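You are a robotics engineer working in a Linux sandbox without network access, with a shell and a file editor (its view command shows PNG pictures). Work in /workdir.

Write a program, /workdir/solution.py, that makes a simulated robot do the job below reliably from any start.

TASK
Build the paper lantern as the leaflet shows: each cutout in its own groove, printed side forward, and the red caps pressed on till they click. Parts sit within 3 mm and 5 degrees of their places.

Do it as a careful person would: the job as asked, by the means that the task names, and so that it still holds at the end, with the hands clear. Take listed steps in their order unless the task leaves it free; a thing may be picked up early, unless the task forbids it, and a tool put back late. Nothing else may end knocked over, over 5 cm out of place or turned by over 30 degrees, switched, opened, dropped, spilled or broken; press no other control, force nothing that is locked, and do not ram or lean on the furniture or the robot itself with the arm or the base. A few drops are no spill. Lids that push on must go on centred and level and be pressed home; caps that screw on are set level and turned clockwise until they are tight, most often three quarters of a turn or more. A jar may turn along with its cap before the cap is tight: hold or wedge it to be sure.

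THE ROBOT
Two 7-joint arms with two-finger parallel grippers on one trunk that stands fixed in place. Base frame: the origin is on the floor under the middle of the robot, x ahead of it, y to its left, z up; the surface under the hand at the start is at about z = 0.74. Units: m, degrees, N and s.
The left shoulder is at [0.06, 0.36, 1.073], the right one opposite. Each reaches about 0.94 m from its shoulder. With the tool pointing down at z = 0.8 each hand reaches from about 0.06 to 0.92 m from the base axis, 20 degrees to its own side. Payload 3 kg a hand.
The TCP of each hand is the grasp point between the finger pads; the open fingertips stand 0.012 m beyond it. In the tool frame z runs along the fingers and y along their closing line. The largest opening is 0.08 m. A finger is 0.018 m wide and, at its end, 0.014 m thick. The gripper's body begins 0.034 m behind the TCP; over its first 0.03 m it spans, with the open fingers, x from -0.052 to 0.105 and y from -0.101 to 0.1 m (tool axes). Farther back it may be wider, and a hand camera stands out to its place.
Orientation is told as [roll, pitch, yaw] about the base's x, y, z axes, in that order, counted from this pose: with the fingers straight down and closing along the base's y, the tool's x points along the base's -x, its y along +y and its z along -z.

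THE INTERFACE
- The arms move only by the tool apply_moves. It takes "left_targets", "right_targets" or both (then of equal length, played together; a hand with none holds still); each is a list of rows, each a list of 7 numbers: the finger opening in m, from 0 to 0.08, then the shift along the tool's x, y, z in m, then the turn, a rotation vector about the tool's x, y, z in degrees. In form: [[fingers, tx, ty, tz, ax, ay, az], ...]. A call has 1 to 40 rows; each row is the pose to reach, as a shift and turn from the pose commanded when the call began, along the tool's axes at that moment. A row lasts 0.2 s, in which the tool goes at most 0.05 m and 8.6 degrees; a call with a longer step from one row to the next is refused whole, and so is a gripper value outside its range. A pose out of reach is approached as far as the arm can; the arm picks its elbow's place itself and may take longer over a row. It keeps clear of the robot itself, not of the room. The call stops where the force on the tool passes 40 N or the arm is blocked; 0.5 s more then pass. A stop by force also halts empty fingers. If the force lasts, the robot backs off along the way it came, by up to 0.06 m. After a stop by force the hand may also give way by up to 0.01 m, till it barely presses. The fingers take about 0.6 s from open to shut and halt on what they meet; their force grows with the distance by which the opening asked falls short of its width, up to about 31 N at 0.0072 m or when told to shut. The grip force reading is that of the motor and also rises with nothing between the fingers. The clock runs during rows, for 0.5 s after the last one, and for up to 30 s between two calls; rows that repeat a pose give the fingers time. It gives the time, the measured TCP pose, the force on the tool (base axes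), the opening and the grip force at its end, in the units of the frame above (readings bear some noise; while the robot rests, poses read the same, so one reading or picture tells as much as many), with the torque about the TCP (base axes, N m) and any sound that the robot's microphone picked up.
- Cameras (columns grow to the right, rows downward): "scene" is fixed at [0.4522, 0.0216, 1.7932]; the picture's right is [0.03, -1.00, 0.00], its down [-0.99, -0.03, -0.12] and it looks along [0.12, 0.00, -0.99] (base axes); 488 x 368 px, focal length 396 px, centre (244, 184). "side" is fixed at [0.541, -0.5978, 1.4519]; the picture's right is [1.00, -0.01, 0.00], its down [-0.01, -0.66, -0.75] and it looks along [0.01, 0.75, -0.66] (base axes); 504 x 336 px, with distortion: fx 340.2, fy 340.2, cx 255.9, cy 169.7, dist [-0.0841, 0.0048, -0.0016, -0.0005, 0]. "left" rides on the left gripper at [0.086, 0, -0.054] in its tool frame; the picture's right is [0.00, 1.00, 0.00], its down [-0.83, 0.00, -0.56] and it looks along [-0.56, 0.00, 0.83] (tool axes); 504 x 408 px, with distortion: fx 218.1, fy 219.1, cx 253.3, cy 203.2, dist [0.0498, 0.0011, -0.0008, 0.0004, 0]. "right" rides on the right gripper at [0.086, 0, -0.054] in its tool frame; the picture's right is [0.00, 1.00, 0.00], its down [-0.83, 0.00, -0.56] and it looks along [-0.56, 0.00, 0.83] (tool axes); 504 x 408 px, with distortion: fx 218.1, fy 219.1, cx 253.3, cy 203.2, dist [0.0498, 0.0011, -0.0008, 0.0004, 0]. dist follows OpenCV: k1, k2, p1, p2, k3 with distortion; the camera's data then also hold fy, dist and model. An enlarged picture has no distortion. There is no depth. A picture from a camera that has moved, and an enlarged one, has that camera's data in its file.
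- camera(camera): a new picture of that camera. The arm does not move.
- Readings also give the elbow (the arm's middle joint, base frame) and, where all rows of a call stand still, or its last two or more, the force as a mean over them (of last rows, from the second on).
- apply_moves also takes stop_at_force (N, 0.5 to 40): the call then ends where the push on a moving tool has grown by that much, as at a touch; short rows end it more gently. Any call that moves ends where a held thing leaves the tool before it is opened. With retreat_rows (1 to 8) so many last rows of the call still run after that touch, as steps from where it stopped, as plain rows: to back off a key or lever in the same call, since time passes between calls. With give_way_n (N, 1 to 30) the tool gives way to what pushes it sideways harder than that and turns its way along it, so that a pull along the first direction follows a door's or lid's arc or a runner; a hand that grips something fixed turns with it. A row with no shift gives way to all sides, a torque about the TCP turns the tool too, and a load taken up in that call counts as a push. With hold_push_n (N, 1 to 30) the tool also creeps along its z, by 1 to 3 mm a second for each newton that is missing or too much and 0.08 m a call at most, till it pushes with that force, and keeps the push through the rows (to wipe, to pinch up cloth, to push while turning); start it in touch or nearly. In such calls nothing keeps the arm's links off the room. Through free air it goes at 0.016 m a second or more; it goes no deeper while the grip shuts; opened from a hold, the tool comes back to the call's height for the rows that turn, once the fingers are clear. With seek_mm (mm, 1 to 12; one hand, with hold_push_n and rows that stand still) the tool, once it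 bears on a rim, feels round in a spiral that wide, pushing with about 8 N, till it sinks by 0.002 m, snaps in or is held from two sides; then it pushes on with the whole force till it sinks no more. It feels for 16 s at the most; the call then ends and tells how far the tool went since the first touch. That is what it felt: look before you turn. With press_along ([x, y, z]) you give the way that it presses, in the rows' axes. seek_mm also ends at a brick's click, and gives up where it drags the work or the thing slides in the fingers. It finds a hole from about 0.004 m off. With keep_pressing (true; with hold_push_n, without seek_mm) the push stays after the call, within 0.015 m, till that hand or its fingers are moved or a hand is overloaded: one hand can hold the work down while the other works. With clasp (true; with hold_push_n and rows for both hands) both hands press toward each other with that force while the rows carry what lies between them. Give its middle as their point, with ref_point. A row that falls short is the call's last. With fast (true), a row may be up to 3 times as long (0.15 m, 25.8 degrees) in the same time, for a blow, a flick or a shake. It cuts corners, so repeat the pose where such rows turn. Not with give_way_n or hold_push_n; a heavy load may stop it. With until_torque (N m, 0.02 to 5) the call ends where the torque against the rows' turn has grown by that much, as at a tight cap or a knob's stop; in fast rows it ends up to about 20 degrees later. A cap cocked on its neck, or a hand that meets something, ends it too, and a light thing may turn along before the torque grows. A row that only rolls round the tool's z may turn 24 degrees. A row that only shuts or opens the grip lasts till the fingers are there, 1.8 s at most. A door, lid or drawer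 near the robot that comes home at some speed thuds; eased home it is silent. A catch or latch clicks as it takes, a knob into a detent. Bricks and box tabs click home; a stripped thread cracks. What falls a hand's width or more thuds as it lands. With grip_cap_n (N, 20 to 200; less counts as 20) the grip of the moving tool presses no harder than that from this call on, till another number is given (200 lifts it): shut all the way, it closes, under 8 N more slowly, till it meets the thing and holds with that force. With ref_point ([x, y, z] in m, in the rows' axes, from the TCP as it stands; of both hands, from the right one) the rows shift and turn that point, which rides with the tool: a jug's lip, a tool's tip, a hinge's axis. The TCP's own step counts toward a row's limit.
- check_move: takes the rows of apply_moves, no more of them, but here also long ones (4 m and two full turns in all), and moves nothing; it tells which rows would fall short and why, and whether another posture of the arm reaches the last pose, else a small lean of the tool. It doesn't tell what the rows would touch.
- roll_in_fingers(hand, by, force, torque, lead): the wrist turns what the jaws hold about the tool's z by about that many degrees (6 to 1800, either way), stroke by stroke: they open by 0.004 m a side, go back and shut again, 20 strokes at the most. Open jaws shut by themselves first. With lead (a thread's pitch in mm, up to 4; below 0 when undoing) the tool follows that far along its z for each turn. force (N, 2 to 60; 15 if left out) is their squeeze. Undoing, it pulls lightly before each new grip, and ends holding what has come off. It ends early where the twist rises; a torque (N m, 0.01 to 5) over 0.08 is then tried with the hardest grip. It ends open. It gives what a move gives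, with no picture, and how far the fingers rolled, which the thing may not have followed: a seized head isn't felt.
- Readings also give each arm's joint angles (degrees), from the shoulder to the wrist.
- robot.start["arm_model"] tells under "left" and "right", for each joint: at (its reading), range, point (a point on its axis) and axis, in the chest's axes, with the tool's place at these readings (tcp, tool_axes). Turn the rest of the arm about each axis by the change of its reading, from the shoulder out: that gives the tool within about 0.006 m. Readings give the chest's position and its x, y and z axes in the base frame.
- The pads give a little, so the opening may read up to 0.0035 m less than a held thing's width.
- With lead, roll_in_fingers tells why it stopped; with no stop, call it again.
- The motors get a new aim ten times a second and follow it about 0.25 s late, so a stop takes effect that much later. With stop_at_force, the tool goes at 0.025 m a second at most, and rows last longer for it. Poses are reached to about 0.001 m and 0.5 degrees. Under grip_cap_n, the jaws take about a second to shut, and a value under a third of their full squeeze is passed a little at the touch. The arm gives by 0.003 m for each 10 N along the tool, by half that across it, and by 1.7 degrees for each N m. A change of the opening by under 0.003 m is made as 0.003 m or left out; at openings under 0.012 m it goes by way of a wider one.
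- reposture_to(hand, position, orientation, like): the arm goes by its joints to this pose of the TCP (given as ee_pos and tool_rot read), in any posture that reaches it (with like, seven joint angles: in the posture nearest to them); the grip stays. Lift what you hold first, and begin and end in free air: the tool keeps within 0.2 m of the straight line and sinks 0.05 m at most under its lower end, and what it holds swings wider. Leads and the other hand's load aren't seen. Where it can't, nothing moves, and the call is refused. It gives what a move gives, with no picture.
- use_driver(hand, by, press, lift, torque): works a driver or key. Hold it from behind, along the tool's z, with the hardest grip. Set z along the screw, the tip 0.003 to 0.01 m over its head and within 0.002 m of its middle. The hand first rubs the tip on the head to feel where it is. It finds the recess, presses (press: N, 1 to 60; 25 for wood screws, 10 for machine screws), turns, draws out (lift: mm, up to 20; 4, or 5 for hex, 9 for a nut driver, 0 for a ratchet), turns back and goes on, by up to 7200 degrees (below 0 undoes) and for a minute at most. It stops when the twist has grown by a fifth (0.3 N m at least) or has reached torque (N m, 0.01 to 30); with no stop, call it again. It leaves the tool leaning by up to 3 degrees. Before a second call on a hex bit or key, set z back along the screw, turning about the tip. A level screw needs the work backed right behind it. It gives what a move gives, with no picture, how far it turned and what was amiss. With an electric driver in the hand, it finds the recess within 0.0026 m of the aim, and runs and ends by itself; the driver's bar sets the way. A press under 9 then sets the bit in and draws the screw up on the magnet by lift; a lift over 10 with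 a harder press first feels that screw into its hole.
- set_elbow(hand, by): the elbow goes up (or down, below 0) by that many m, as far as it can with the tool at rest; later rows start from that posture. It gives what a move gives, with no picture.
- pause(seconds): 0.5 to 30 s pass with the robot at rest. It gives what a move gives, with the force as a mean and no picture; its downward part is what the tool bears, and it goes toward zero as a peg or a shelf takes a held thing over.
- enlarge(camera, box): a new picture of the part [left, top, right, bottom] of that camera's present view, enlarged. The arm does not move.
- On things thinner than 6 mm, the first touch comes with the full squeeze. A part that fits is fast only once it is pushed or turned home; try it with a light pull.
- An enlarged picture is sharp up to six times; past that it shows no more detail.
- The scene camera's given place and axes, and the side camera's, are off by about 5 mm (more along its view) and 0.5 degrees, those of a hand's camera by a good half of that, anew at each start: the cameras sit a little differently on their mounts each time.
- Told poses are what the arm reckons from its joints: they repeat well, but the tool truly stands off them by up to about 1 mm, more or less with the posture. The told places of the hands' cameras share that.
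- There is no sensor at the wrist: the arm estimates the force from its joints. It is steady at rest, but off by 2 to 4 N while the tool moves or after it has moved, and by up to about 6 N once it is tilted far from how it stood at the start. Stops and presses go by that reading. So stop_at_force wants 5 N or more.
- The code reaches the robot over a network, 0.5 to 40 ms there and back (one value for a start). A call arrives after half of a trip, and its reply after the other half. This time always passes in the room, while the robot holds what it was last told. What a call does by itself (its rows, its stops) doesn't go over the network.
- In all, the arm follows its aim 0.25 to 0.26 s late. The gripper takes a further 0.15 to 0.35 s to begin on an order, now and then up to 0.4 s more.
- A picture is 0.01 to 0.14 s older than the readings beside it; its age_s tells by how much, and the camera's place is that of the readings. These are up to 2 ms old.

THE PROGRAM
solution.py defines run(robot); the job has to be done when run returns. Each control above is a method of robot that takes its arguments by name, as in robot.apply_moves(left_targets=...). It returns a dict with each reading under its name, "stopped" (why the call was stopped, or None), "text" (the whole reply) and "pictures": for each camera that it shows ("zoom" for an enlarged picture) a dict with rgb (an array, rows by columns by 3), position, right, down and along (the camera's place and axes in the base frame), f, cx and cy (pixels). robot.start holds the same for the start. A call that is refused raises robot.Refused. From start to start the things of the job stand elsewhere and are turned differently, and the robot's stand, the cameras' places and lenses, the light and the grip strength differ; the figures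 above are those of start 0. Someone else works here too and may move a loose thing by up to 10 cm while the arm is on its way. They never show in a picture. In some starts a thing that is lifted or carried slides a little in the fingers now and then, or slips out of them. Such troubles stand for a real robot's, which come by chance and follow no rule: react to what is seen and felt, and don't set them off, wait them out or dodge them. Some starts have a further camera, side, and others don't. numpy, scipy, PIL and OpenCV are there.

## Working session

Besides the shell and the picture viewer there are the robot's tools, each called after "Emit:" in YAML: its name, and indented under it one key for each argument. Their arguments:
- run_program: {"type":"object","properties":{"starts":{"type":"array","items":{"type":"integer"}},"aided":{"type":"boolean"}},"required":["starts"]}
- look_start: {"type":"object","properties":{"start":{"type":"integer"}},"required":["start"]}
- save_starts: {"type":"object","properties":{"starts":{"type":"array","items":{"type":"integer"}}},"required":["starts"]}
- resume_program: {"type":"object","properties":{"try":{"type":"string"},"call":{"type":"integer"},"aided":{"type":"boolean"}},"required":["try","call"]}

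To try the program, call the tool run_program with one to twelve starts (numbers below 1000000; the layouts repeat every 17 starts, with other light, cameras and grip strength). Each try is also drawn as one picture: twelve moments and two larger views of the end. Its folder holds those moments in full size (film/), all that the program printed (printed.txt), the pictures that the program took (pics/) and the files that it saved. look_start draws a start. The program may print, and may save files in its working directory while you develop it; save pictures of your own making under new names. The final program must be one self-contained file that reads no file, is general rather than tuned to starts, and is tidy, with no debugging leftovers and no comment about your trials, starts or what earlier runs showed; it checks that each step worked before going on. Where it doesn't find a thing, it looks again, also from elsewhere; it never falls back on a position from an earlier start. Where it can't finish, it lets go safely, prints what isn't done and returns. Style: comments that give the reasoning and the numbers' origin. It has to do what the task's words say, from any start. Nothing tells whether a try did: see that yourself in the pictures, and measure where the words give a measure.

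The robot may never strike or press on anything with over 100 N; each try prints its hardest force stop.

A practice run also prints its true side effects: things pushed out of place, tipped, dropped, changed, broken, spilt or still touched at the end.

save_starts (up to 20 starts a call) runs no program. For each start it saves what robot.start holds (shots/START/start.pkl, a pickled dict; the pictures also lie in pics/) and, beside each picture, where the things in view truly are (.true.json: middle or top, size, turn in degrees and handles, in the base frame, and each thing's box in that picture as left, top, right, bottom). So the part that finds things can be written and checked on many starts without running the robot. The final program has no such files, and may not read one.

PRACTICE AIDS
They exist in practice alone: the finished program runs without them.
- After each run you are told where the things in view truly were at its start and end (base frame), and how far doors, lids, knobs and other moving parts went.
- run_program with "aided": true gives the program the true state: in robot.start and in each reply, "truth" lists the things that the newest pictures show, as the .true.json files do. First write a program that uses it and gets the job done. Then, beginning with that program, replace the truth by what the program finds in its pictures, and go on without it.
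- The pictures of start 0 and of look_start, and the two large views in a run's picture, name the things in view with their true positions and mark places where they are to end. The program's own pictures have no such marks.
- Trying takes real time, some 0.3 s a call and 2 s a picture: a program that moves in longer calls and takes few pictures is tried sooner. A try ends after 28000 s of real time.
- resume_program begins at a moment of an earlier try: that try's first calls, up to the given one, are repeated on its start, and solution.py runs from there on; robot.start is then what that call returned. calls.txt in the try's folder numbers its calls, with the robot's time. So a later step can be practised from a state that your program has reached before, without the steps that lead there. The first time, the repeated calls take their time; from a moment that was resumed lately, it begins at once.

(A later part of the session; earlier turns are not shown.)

View /workdir/v/t.png

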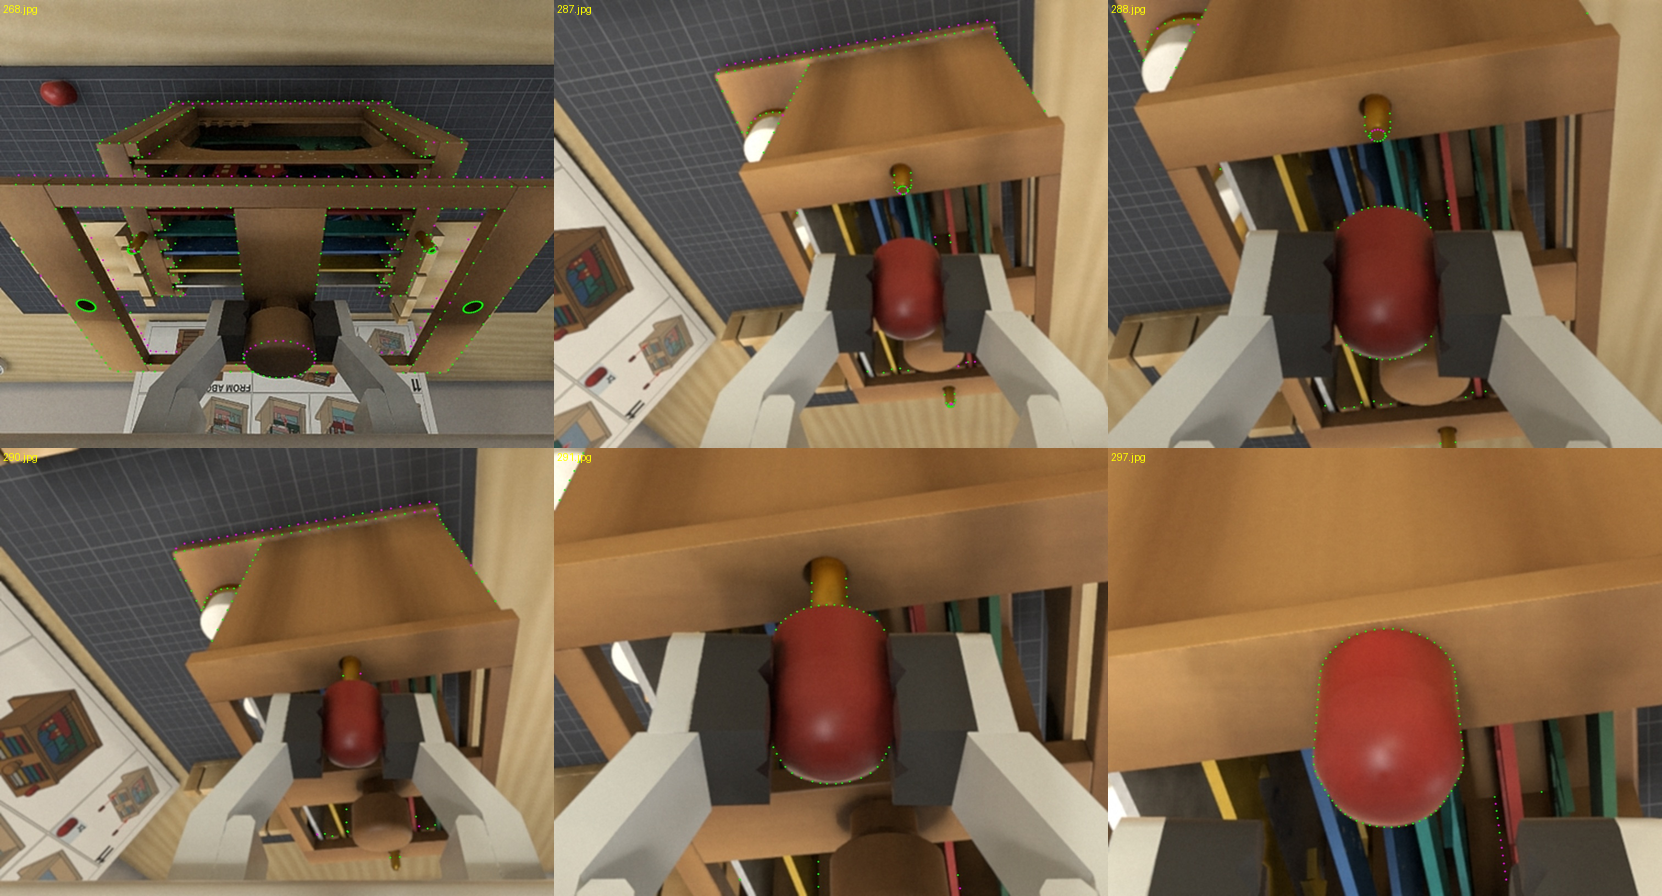

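```bash
cd /workdir; ls; ls runs; wc -l src/* dev/*; cat src/00_head* src/10_geometry* src/20_parts*
```

```text
dev
log.txt
pics
runs
shots
solution.py
src
start0
v
002_start0
003_start0
004_start0
005_start3
006_start20
006_start3
007_start4
008_start4
009_start18
009_start19
009_start21
009_start22
009_start23
009_start24
009_start27
009_start28
009_start32
010_start0
011_start0
012_start0
013_start0
013_start1
014_start0
014_start1
    12 src/00_head.py
   201 src/10_geometry.py
   100 src/20_parts.py
   231 src/30_vision.py
    56 src/35_search.py
   205 src/40_arm.py
    63 src/45_kinds.py
   114 src/50_bench.py
   237 src/55_finder.py
   263 src/60_builder.py
    28 dev/ba_fing.py
    41 dev/ba_frame.py
    78 dev/ba_rest.py
    28 dev/ba_stand.py
    25 dev/ba_tea.py
    32 dev/base.py
     7 dev/build.py
    15 dev/grab.py
    83 dev/hook.py
    76 dev/lib.py
     2 dev/mounts.pkl
    38 dev/reach.py
    21 dev/replay.py
     8 dev/sub.py
    10 dev/sumry.py
     7 dev/t1.py
     9 dev/t2.py
    23 dev/t_search.py
    23 dev/t_search2.py
    14 dev/tile.py
    19 dev/tri.py
    14 dev/truths.py
    27 dev/x_survey.py
  2110 total
import collections
import dataclasses
import functools
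import itertools

import cv2
import numpy as np
from scipy import fft, ndimage
from scipy.optimize import linear_sum_assignment
from scipy.spatial.transform import Rotation


# ----------------------------------------------------------------------------------------------
# Poses: 4 x 4 matrices, metres and degrees
# ----------------------------------------------------------------------------------------------

MM = 0.001
UP = np.array([0.0, 0.0, 1.0])
FINGERS_DOWN = np.diag([-1.0, 1.0, -1.0])    # the tool's axes at roll = pitch = yaw = 0


def pose(position=(0, 0, 0), rotation=None):
    T = np.eye(4)
    T[:3, 3] = position
    if rotation is not None:
        T[:3, :3] = rotation
    return T


def turn(rotvec):
    """Rotation matrix of a rotation vector in degrees."""
    return cv2.Rodrigues(np.radians(np.asarray(rotvec, float)))[0]


def rotvec(R):
    return Rotation.from_matrix(R[:3, :3]).as_rotvec(degrees=True)


def inverse(T):
    return pose(-T[:3, :3].T @ T[:3, 3], T[:3, :3].T)


def apply(T, points):
    return np.asarray(points) @ T[:3, :3].T + T[:3, 3]


def shifted(T, shift):
    """T moved along the base's axes."""
    return pose(T[:3, 3] + shift, T[:3, :3])


def upright(x, y, z, yaw=0.0):
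    return pose((x, y, z), turn((0, 0, yaw)))


def heading(T):
    """Direction of a pose's x axis, seen from above."""
    return np.degrees(np.arctan2(T[1, 0], T[0, 0]))


def angle_between(a, b):
    return np.degrees(np.arctan2(np.linalg.norm(np.cross(a, b)), np.dot(a, b)))


def gap(A, B):
    """Distance and angle between two poses."""
    return np.linalg.norm(A[:3, 3] - B[:3, 3]), np.linalg.norm(rotvec(A[:3, :3].T @ B[:3, :3]))


def unit(v):
    v = np.asarray(v, float)
    return v / np.maximum(np.linalg.norm(v, axis=-1, keepdims=True), 1e-12)


def wrap(angle):
    return (angle + 180.0) % 360.0 - 180.0


def swing(a, b):
    """The smallest rotation that takes direction a to direction b."""
    return turn(unit(np.cross(a, b)) * angle_between(a, b))


# ----------------------------------------------------------------------------------------------
# Shapes: unions of convex solids. They give the edges to look for, what hides what, and clearance
# ----------------------------------------------------------------------------------------------

class Solid:
    """A convex solid, lofted through loops of equally many corners (mm)."""

    def __init__(self, loops, drawn=True):
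        V = np.asarray(loops, float) * MM
        rings, n = V.shape[:2]
        self.loops, self.corners, self.drawn = V, V.reshape(-1, 3), drawn
        middle = self.corners.mean(0)
        nxt = np.roll(V, -1, axis=1)
        sides = np.cross(nxt[1:] - V[:-1], V[1:] - nxt[:-1]).reshape(-1, 3)
        ends = [np.cross(loop, np.roll(loop, -1, axis=0)).sum(0) for loop in (V[0], V[-1])]
        self.normals = unit(np.vstack([sides] + ends))
        on_face = np.vstack([V[:-1].reshape(-1, 3), V[0, 0], V[-1, 0]])
        self.normals *= np.sign(np.sum(self.normals * (on_face - middle), 1))[:, None]
        self.offsets = np.sum(self.normals * on_face, 1)
        self.middle, self.radius = middle, np.linalg.norm(self.corners - middle, axis=1).max()
        # Each edge: its two corners and the two faces that meet in it.
        bottom, top = (rings - 1) * n, (rings - 1) * n + 1
        edges = []
        for r in range(rings):
            for i in range(n):
                edges.append((r * n + i, r * n + (i + 1) % n,
                              (r - 1) * n + i if r else bottom, r * n + i if r < rings - 1 else top))
                if r < rings - 1:
                    edges.append((r * n + i, (r + 1) * n + i, r * n + (i - 1) % n, r * n + i))
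        self.edges = np.array(edges)

    def outside(self, points):
        """How far outside each point lies (a lower bound; negative inside)."""
        return (points @ self.normals.T - self.offsets).max(-1)

    def skin(self, spacing):
        """Points all over the surface, at most so far apart."""
        V = self.loops
        hubs = [np.tile(loop.mean(0), (len(loop), 1)) for loop in (V[0], V[-1])]
        points = []
        for low, high in zip([hubs[0], *V], [*V, hubs[1]]):
            for t in np.linspace(0, 1, int(np.linalg.norm(high - low, axis=1).max() / spacing) + 2):
                loop = low + t * (high - low)
                for a, b in zip(loop, np.roll(loop, -1, axis=0)):
                    points.append(np.linspace(a, b, int(np.linalg.norm(b - a) / spacing) + 1, endpoint=False))
        return np.vstack(points)

    def hides(self, eye, points, grow):
        """Which lines of sight from the eye to the points pass through the solid, grown by so much."""
        rays = points - eye
        t = np.clip((rays @ (self.middle - eye)) / np.sum(rays * rays, 1), 0, 1)
        hit = np.linalg.norm(eye + t[:, None] * rays - self.middle, axis=1) < self.radius + 2 * abs(grow)
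        room = self.offsets + grow - self.normals @ eye
        speed = rays[hit] @ self.normals.T
        speed[np.abs(speed) < 1e-12] = 1e-12
        t = room / speed
        enter = np.where(speed < 0, t, 0).max(1)
        leave = np.where(speed > 0, t, 1).min(1)
        hit[hit] = enter < leave
        return hit


def rectangle(x0, x1, y0, y1, z):
    return [(x0, y0, z), (x1, y0, z), (x1, y1, z), (x0, y1, z)]


def box(x0, x1, y0, y1, z0, z1, drawn=True):
    return Solid([rectangle(x0, x1, y0, y1, z0), rectangle(x0, x1, y0, y1, z1)], drawn)


def lathe(profile, x=0.0, y=0.0, sides=32, drawn=True):
    """A solid of revolution about an upright axis; the profile lists (radius, height)."""
    a = np.arange(sides) * 2 * np.pi / sides
    return Solid([np.c_[x + r * np.cos(a), y + r * np.sin(a), np.full(sides, z)] for r, z in profile], drawn)


def circle(x, y, z, radius):
    """A level circle as a list of chords."""
    a = np.arange(33) * 2 * np.pi / 32
    points = np.c_[x + radius * np.cos(a), y + radius * np.sin(a), np.full(33, z)]
    return list(zip(points[:-1], points[1:]))


class Shape:
    """Solids, plus further lines (pairs of points, mm) such as the rims of holes. One that
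    isn't `creased` has rounded edges, and only its silhouette shows sharply."""

    def __init__(self, solids=(), lines=(), creased=True):
        self.solids, self.lines, self.creased = list(solids), np.reshape(lines, (-1, 2, 3)), creased
        parts = [(s.corners[s.edges[:, 0]], s.corners[s.edges[:, 1]],
                  s.normals[s.edges[:, 2]], s.normals[s.edges[:, 3]]) for s in solids if s.drawn]
        ends = self.lines * MM
        # Two opposite faces make a line a silhouette from wherever it is seen.
        parts.append((ends[:, 0], ends[:, 1], np.tile(UP, (len(ends), 1)), np.tile(-UP, (len(ends), 1))))
        self.a, self.b, self.n1, self.n2 = (np.vstack(p) for p in zip(*parts))
        self.sharp = creased & (np.sum(self.n1 * self.n2, 1) < np.cos(np.radians(40)))
        corners = np.vstack([s.corners for s in solids] + [self.a, self.b])
        self.bounds = np.array(list(itertools.product(*zip(corners.min(0), corners.max(0)))))

    def skin(self):
        return np.vstack([s.skin(4 * MM) for s in self.solids])

    def hides(self, eye, points, grow):
        hidden = np.zeros(len(points), bool)
        for s in self.solids:
            hidden |= s.hides(eye, points, grow)
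        return hidden

    def outline(self, eye, spacing):
        """Points on the creases and silhouettes that show from the eye: (points, edge numbers)."""
        front1 = np.sum(self.n1 * (eye - self.a), 1) > 0
        front2 = np.sum(self.n2 * (eye - self.a), 1) > 0
        shown = np.flatnonzero((front1 != front2) | (front1 & self.sharp))
        a, b = self.a[shown], self.b[shown]
        seen_length = np.linalg.norm(np.cross(unit(a - eye), unit(b - eye)), axis=1)
        counts = np.clip(np.round(seen_length / spacing), 1, 80).astype(int)
        edge = np.repeat(shown, counts)
        along = np.concatenate([(np.arange(c) + 0.5) / c for c in counts])
        points = self.a[edge] + along[:, None] * (self.b[edge] - self.a[edge])
        # An edge that touches a neighbouring solid is a seam or a shadowed corner, no clean edge.
        touching = sum((s.outside(points) < 0.05 * MM for s in self.solids), np.zeros(len(points))) > 1
        keep = ~touching & ~self.hides(eye, points, -0.1 * MM)
        return points[keep], edge[keep]


def joined(pieces):
    """One shape made of several, each given as (shape, pose)."""
    return Shape([Solid(apply(T, s.loops) / MM, s.drawn) for shape, T in pieces for s in shape.solids],
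                 np.vstack([apply(T, shape.lines * MM) / MM for shape, T in pieces]), pieces[0][0].creased)


# ----------------------------------------------------------------------------------------------
# The kit and the hand. All sizes (mm) were measured in enlarged pictures taken from several sides
# ----------------------------------------------------------------------------------------------

TABLE = 0.74           # m, as the robot's description gives it
MAT_HEIGHT = 8.0

# The frame's axes: origin under the middle between the pins, x along the cards, y to the back.
FLOOR, RING_TOP, WALL_TOP, PIN_TOP = 14.0, 20.0, 118.9, 134.0
PIN_X, RING_X, RING_Y, GROOVE_PITCH = 83.0, 42.0, 88.0, 15.0
# A card's axes: origin in the middle of its lower edge, x along it, y to its unprinted back.
CARD_HEIGHT, CARD_HALF = 104.0, 75.0
STAND_FLOOR, STAND_TOP, SLOT_PITCH = 6.0, 31.7, 40.0
ROOF_PLATE = 7.0

# The leaflet's steps 3 to 9, which fill the grooves from the back to the front.
CARD_ORDER = ("diffuser", "star", "mountain", "forest", "village", "fir", "gate")


def rib(x0, x1, y0, y1, z0, z1, bevels, depth):
    """A post whose top is bevelled toward -y and +y, to lead a card in."""
    return Solid([rectangle(x0, x1, y0, y1, z0), rectangle(x0, x1, y0, y1, z1 - depth),
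                  rectangle(x0, x1, y0 + bevels[0], y1 - bevels[1], z1)])


def frame_shape():
    solids, lines = [box(-92.7, 92.7, -56.9, 114.6, 0, FLOOR - 0.4)], []    # less its bevels
    for s in (-1, 1):
        solids.append(box(s * 75.9, s * 89.7, -54.9, 54.9, FLOOR - 0.4, WALL_TOP))
        solids.append(lathe([(3, WALL_TOP), (3, 131.3), (1.8, PIN_TOP)], s * PIN_X, sides=16))
        lines += circle(s * RING_X, RING_Y, RING_TOP, 19.4) + circle(s * RING_X, RING_Y, RING_TOP, 22.55)
        for k in range(8):    # eight ribs leave seven grooves, 3.2 wide and 7.1 at the mouth
            y = (k - 3.5) * GROOVE_PITCH
            solids.append(rib(s * 70, s * 75.9, max(y - 5.9, -54.9), min(y + 5.9, 54.9), FLOOR - 0.4, WALL_TOP,
                              (1.95 * (k > 0), 1.95 * (k < 7)), 3.2))
    solids += [lathe([(22.5, FLOOR), (22.5, RING_TOP - 0.2)], s * RING_X, RING_Y, 12, False) for s in (-1, 1)]
    return Shape(solids, lines)


def roof_shape():
    solids = [box(s * 72.1, s * 93, -56.9, 56.9, 0, ROOF_PLATE) for s in (-1, 1)]
    solids += [box(-72.1, 72.1, s * 49.1, s * 56.9, 0, ROOF_PLATE) for s in (-1, 1)]
    solids += [box(-14.9, 14.9, -49.1, 49.1, 0, ROOF_PLATE), lathe([(13, ROOF_PLATE), (13, 28.3), (12.6, 30)])]
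    return Shape(solids, circle(-PIN_X, 0, ROOF_PLATE, 3.8) + circle(PIN_X, 0, ROOF_PLATE, 3.8))


def slot_places(count):
    """Where a stand holds its cards, in its own axes (which are a card's)."""
    return [pose((0, (k - (count - 1) / 2) * SLOT_PITCH * MM, STAND_FLOOR * MM)) for k in range(count)]


def stand_shape(count):
    """A plate with two rows of posts. The slots are 3.1 wide, and 5.8 at the mouth."""
    end = count * SLOT_PITCH / 2 - 4
    cuts = [-end] + [T[1, 3] / MM + d for T in slot_places(count) for d in (-1.55, 1.55)] + [end]
    posts = [rib(s * 47.9, s * 59.8, a, b, STAND_FLOOR, STAND_TOP, (1.35 * (a > -end), 1.35 * (b < end)), 2.7)
             for s in (-1, 1) for a, b in zip(cuts[::2], cuts[1::2])]
    return Shape([box(-59.8, 59.8, -end, end, 0, STAND_FLOOR)] + posts)


FRAME = frame_shape()
ROOF = roof_shape()
STANDS = {count: stand_shape(count) for count in (3, 4)}
CARD = Shape([box(-CARD_HALF, CARD_HALF, -1.03, 1.03, 0, CARD_HEIGHT)])
TEALIGHT = Shape([lathe([(17.4, 0), (18.46, 1.1), (18.46, 19.7), (17.6, 20.5)]),
                  lathe([(2.6, 20.5), (4.4, 26.4), (3.15, 33.4), (0.7, 39.1)], sides=16)], creased=False)
CAP = Shape([lathe([(9, 0), (9, 14.1), (8, 16.3), (6.8, 18.3), (4.7, 19.5), (2, 20)], sides=24)])
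MAT = Shape([box(-390, 390, -160, 160, 0, MAT_HEIGHT)])

FINGERTIP = 12.0    # beyond the TCP


@functools.lru_cache(maxsize=None)
def gripper_shape(half):
    """Fingers (opened by `half` each) and palm: what the hand's own camera sees of it."""
    solids = [Solid([rectangle(-21, 21, -96, 96, -34), rectangle(-25, 25, -105, 105, -45),
                     rectangle(-27, 27, -105, 105, -126)], False)]
    for s in (-1, 1):
        def across(x, y0, y1, z):
            return rectangle(-x, x, s * (half + y0), s * (half + y1), z)
        solids += [Solid([across(9, 0, 14, FINGERTIP), across(9, 0, 14, -5.3)], False),
                   Solid([across(9, 7.5, 15.3, -5.3), across(10.5, 17.5, 26.5, -24)], False),
                   Solid([across(10.5, 10.5, 26.5, -23), across(10.5, 10.5, 26.5, -34)], False)]
    return Shape(solids)


# The rest of the hand: the box at its back, the camera with its stalk, and the flange.
HAND_REST = Shape([box(-54, -28, -17, 17, -83, -43), box(74, 114, -15, 15, -84, -46), box(20, 80, -6, 6, -98, -66),
                   lathe([(46, -110), (46, -90)], sides=12), lathe([(92, -160), (92, -108)], sides=12)])


def finger_marks(half):
    """Clean edges of the pads and fingers, which show where the camera truly sits on the hand."""
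    marks = [((8.9, 9.09, -3), (8.9, 9.09, 8)), ((8.9, 13.99, -3), (8.9, 13.99, 8)),
             ((7.5, 3, 10.82), (7.5, 11, 10.82)), ((-8.9, 2.5, -5.23), (-8.9, 6, -5.23)),
             ((-7, 7.81, -5.36), (7, 7.81, -5.36)), ((8.9, 2.5, -5.36), (8.9, 6, -5.36)),
             ((9, 16.14, -7), (10, 22.45, -18))]
    return Shape(lines=np.vstack([(np.array(marks) + (0, half, 0)) * (1, s, 1) for s in (-1, 1)]))
```

```bash
cd /workdir; cat src/40_arm* src/45_kinds* 
```

```text
# ----------------------------------------------------------------------------------------------
# One arm: reach, moves, grip and camera
# ----------------------------------------------------------------------------------------------

# From robot.start["arm_model"]: shoulder to elbow, elbow to wrist, and the wrist's place,
# which is so far behind the TCP and so far off the tool's axis.
UPPER_ARM, FOREARM, WRIST_BEHIND, WRIST_ASIDE = 0.3266, 0.3928, 0.207, 0.088
FOREARM_KINK = 12.1    # degrees between the forearm's roll axis and the line from elbow to wrist
WIDE_OPEN = 0.08


class Trouble(Exception):
    """A step didn't work and may be tried again. `lost` is the body that has to be found anew, if any."""

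    def __init__(self, message, lost=None):
        super().__init__(message)
        self.lost = lost


class Hand:
    def __init__(self, robot, side):
        self.robot, self.side = robot, side
        self.sign = 1 if side == "left" else -1
        model, self.lens = robot.start["arm_model"][side], robot.start["pictures"][side]
        self.shoulder = np.add(model["point"][0], robot.start["chest position"])
        self.roll_range = model["range"][6]
        self.mount = Body(None, MOUNT, (3, 3, 3, 0.4, 0.4, 0.4))    # the camera's stated error
        self.base = np.eye(4)    # brings this arm's told poses into line with the other's
        self.reply = robot.start
        self.opening = min(self.width, WIDE_OPEN)
        self.held = None
        self.sync(View(self.lens, self.mount))

    @property
    def width(self):
        return self.reply[self.side + "_width"]

    @property
    def force(self):
        return np.array(self.reply[self.side + "_force"])

    def reading(self):
        R = Rotation.from_euler("xyz", self.reply[self.side + "_tool_rot"], degrees=True).as_matrix()
        return self.offset @ pose(self.reply[self.side + "_ee_pos"], R @ FINGERS_DOWN)

    def sync(self, view):
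        """Poses are kept as the pictures tell them. The readings differ from those by a steady offset."""
        self.T, self.offset = view.carrier.T, np.eye(4)
        self.offset = self.T @ inverse(self.reading())

    def spare_reach(self, T):
        """By how much (m) the arm could stretch further at this pose."""
        local = T[:3, :3].T @ (T[:3, 3] - self.shoulder) - (0, 0, WRIST_BEHIND)
        return UPPER_ARM + FOREARM - np.hypot(np.hypot(*local[:2]) - WRIST_ASIDE, local[2])

    def posture(self, T):
        """With the elbow up: the wrist's place, its bend, and how far its roll is from an end (degrees)."""
        z = T[:3, 2]
        flange = T[:3, 3] - WRIST_BEHIND * z
        forearm = flange - self.shoulder
        for _ in range(4):
            aside = unit(forearm - z * (forearm @ z))
            wrist = flange - WRIST_ASIDE * aside
            line = wrist - self.shoulder
            span = np.linalg.norm(line)
            cosine = (span ** 2 + FOREARM ** 2 - UPPER_ARM ** 2) / (2 * span * FOREARM)
            dip = np.arccos(np.clip(cosine, -1, 1)) + np.radians(FOREARM_KINK)
            line /= span
            forearm = np.cos(dip) * line - np.sin(dip) * unit(UP - line * line[2])
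        roll = self.sign * np.degrees(np.arctan2(-aside @ T[:3, 1], -aside @ T[:3, 0]))
        low, high = self.roll_range
        return wrist, angle_between(forearm, z), (high - low) / 2 - abs(wrap(roll - (low + high) / 2))

    def strain(self, T):
        """A cost that grows as the arm nears full stretch, the end of its roll or a straight wrist."""
        spare = self.spare_reach(T) / MM
        if spare < 1.5:
            return np.inf
        _, bend, roll = self.posture(T)
        if roll < 4 or bend < 12:
            return np.inf
        return 0.2 * max(0, 20 - spare) + 0.1 * max(0, 30 - roll) + 0.1 * max(0, 30 - bend) + (165 - roll) / 200

    def within_reach(self, T, spare=1 * MM):
        """The pose, drawn in level toward the shoulder if the arm is too short for it."""
        for _ in range(4):
            lack = spare - self.spare_reach(T)
            if lack > 0:
                T = shifted(T, lack * unit((self.shoulder - T[:3, 3]) * (1, 1, 0)))
        return T

    def twist(self, T):
        """The tool's turn about its own axis, counted so that it never wraps within the wrist's range."""
        level = swing(T[:3, 2], -UP) @ T[:3, :3] @ FINGERS_DOWN
        toward = T[:3, 3] - self.shoulder
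        middle = np.degrees(np.arctan2(toward[1], toward[0])) + self.sign * np.mean(self.roll_range)
        return middle + wrap(heading(level) - middle)

    def line(self, A, B, step=0.04):
        """Poses from A (left out) to B: a straight line, turning the way that the wrist can."""
        (ta, tb), za = (self.twist(A), self.twist(B)), A[:3, 2]
        if gap(A, B)[1] < 20:
            tb = ta + wrap(tb - ta)
        lean = rotvec(swing(za, B[:3, 2]))
        count = int(max(gap(A, B)[0] / step, (abs(tb - ta) + 1.5 * np.linalg.norm(lean)) / 8)) + 1
        return [pose(A[:3, 3] + t * (B[:3, 3] - A[:3, 3]),
                     swing(-UP, turn(t * lean) @ za) @ turn((0, 0, ta + t * (tb - ta))) @ FINGERS_DOWN)
                for t in np.arange(1, count + 1) / count]

    def play(self, poses, **options):
        """One call of apply_moves. False if it was stopped or fell short."""
        back = inverse(self.T)
        rows = [[float(v) for v in (self.opening, *(back @ T)[:3, 3], *rotvec(back @ T))] for T in poses]
        self.reply = self.robot.apply_moves(**{self.side + "_targets": rows}, **options)
        arrived = not self.reply["stopped"] and "out of reach" not in self.reply["text"]
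        self.T = poses[-1] if arrived else self.reading()
        if self.held and (self.width < self.held.kind.width * MM / 2 - 1 * MM or "left the tool" in self.reply["text"]):
            part = self.forget_load()
            raise Trouble(f"the {part.name} slipped out of the fingers", part)
        return arrived

    def forget_load(self):
        part, self.held = self.held, None
        part.T, part.hand = self.T @ part.T, None
        return part

    def move(self, goal, step=0.04, rest=0, **options):
        """Go straight to the goal and rest there for so many rows. False if it didn't get there."""
        poses = [self.within_reach(T) for T in self.line(self.T, goal, step) + [goal] * rest]
        size = 20 if gap(self.T, goal)[1] > 20 or len(poses) > 40 else 40    # 20 rows turn by 160 degrees at most
        return all(self.play(poses[i:i + size], **options) for i in range(0, len(poses), size))

    def set_opening(self, opening, **options):
        self.opening = opening
        self.play([self.T], **options)

    def rest(self, seconds=0.5):
        self.reply = self.robot.pause(seconds=seconds)

    def look(self, points=None, margin=12):
        """A picture from where the hand is, enlarged to just hold these points (base frame)."""
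        lens = self.lens
        size = np.array(lens["rgb"].shape[1::-1], float)
        low, high = np.zeros(2), size
        if points is not None:
            local = apply(inverse(self.T @ self.mount.T), points)
            flat = np.clip(local[:, :2] / np.maximum(local[:, 2:], 0.01), -1.3, 1.3)
            flat *= 1 + lens.get("dist", [0])[0] * np.sum(flat ** 2, 1, keepdims=True)
            pixels = np.clip(flat * lens["f"] + (lens["cx"], lens["cy"]), 0, size)
            # Past six times, enlarging adds no detail.
            part = size * np.clip(np.max((np.ptp(pixels, axis=0) + 2 * margin) / size), 1 / 6, 1)
            low = np.clip((pixels.min(0) + pixels.max(0) - part) / 2, 0, size - part)
            high = low + part
        reply = self.robot.enlarge(camera=self.side, box=[int(round(v)) for v in (*low, *high)])
        gripper = Body(gripper_shape(round(self.width / 2 / MM * 4) / 4), np.eye(4), hand=self)
        view = View(reply["pictures"]["zoom"], self.mount, [gripper] + [self.held] * bool(self.held))
        view.carrier.T = self.base @ view.carrier.T
        self.sync(view)
        return view


class Room:
    """A map of how high things stand. Nothing on the table overhangs, so where a hand is clear of
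    this map, so is its way straight up."""

    CELL, CORNER, CELLS = 2 * MM, np.array([0.0, -0.8]), (650, 850)
    MARGINS = (2, 4, 8, 14)    # mm

    def __init__(self, bodies, table):
        heights = np.full(self.CELLS, table, np.float32)
        pieces = [apply(body.T, solid.corners) for body in bodies for solid in body.shape.solids]
        for corners in sorted(pieces, key=lambda c: c[:, 2].max()):
            cells = np.round((corners[:, 1::-1] - self.CORNER[::-1]) / self.CELL * 16).astype(np.int32)
            cv2.fillConvexPoly(heights, cv2.convexHull(cells), float(corners[:, 2].max()), shift=4)
        self.grown = [cv2.dilate(heights, cv2.getStructuringElement(cv2.MORPH_ELLIPSE, (m + 1, m + 1)))
                      for m in self.MARGINS]

    def margin(self, points, loose):
        """The widest of the margins (mm) that the points keep. Those not `loose` (fingertips, a
        part being set down) are meant to come close to what is under them."""
        cells = np.clip(np.round((points[:, :2] - self.CORNER) / self.CELL).astype(int), 0, np.array(self.CELLS) - 1)
        kept = 0
        for margin, heights in zip(self.MARGINS, self.grown):
            if np.any(points[:, 2] - np.where(loose, margin, 0.5) * MM < heights[cells[:, 0], cells[:, 1]]):
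                break
            kept = margin
        return kept

    def clearance(self, hand, T, opening, carrying=False):
        """The margin that a hand keeps at a pose: with its wrist and, on its way, with its load."""
        own = hand_skin(round(opening / 2 / MM))
        if carrying and hand.held:
            own = np.vstack([own, apply(hand.held.T, hand.held.shape.skin)])
        points = np.vstack([apply(T, own), hand.posture(T)[0] + WRIST_BALL])
        return self.margin(points, np.r_[carrying | (own[:, 2] < 0), np.ones(len(WRIST_BALL), bool)])


WRIST_BALL = lathe([(25, -68), (55, -45), (72, 0)], sides=16).skin(8 * MM)


@functools.lru_cache(maxsize=None)
def hand_skin(half):
    return np.vstack([gripper_shape(half).skin, HAND_REST.skin])

# ----------------------------------------------------------------------------------------------
# How each kind of part is held
# ----------------------------------------------------------------------------------------------

def tool_at(x, z, spin, lean):
    """The tool's pose in a part's axes. It leans about its closing line; above 0 lifts the camera."""
    return pose((x * MM, 0, z * MM), turn((0, 0, spin)) @ FINGERS_DOWN @ turn((0, lean, 0)))


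def tip_depth(lean):
    """How far (mm) the lowest corner of a fingertip, which is 18 wide, lies under the TCP."""
    return FINGERTIP * np.cos(np.radians(lean)) + 9 * abs(np.sin(np.radians(lean)))


def spins(step):
    return [(upright(0, 0, 0, a), 0.0) for a in range(0, 360, step)]


@dataclasses.dataclass(eq=False)
class Kind:
    shape: Shape
    width: float        # mm between the pads
    room: float         # mm more than that are opened to take it
    grips: list         # (tool's pose in the part's axes, cost)
    turns: list         # (pose, cost): how else the part may be thought to stand when it is taken
    entry: float        # mm above its seat at which it meets the frame
    slack: tuple        # how far a close look may correct its pose (see Body)


def card_grips():
    """By the top bar, the TCP 3 mm under the edge. The camera lies in the card's plane and sees
    its lower corner only from beyond its end, so the hand goes toward one end."""
    grips = []
    for side, offset, lean in itertools.product((0, 180), (15, 25, 35, 45, 55, 0, -15, -30, -45), spread(24, 8)):
        G = upright(0, 0, 0, side) @ tool_at(-offset, CARD_HEIGHT - 15 + tip_depth(lean), 0, lean)
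        blind = abs((G @ MOUNT)[0, 3]) < (CARD_HALF + 15) * MM
        grips.append((G, 0.08 * abs(offset - 15) + 0.15 * abs(lean) + 12 * blind))
    return grips


# A card can rock by 2.5 degrees in its stand's slot. Taking it rocked gains 5 mm of reach a degree.
ROCKED = [(pose(rotation=turn((a, 0, 0))), 0.8 * abs(a)) for a in (0, -1.2, 1.2, -2.4, 2.4)]
CARDS = Kind(CARD, 2.06, 20, card_grips(), ROCKED, WALL_TOP - FLOOR, (2, 2, 1, 1.5, 0.5, 1))
# The fingertips stay 2.5 mm above a ring's rim, 2 mm above the roof's plate, 2.5 mm above a cap's foot.
TEALIGHTS = Kind(TEALIGHT, 36.9, 14, [(tool_at(0, 8.5 + tip_depth(a), 0, a), 0.1 * abs(a)) for a in spread(32, 8)],
                 spins(10), RING_TOP - FLOOR, (2, 2, 2, 5, 5, 0.01))
ROOFS = Kind(ROOF, 26, 16, [(tool_at(0, 9 + tip_depth(a), spin, a), 0.2 * abs(a) + 3 * abs(np.cos(np.radians(spin))))
                            for a in spread(16, 8) for spin in range(0, 180, 15)],
             spins(180), PIN_TOP - WALL_TOP, (2, 2, 2, 2, 2, 2))
CAPS = Kind(CAP, 18, 12, [(tool_at(0, 2.5 + tip_depth(a), 0, a), 0.3 * abs(a)) for a in spread(24, 6)],
            spins(10), PIN_TOP - WALL_TOP - ROOF_PLATE, (2, 2, 1, 1, 1, 0.01))


class Part(Body):
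    """A thing to be built in. `seat` is its pose in the frame's axes once it is;
    `slot` is a card's pose in the axes of its `stand` till it is taken."""

    def __init__(self, kind, T, name):
        super().__init__(kind.shape, T, kind.slack, name=name)
        self.kind, self.seat, self.stand, self.slot = kind, None, None, None
        self.shown = False
```

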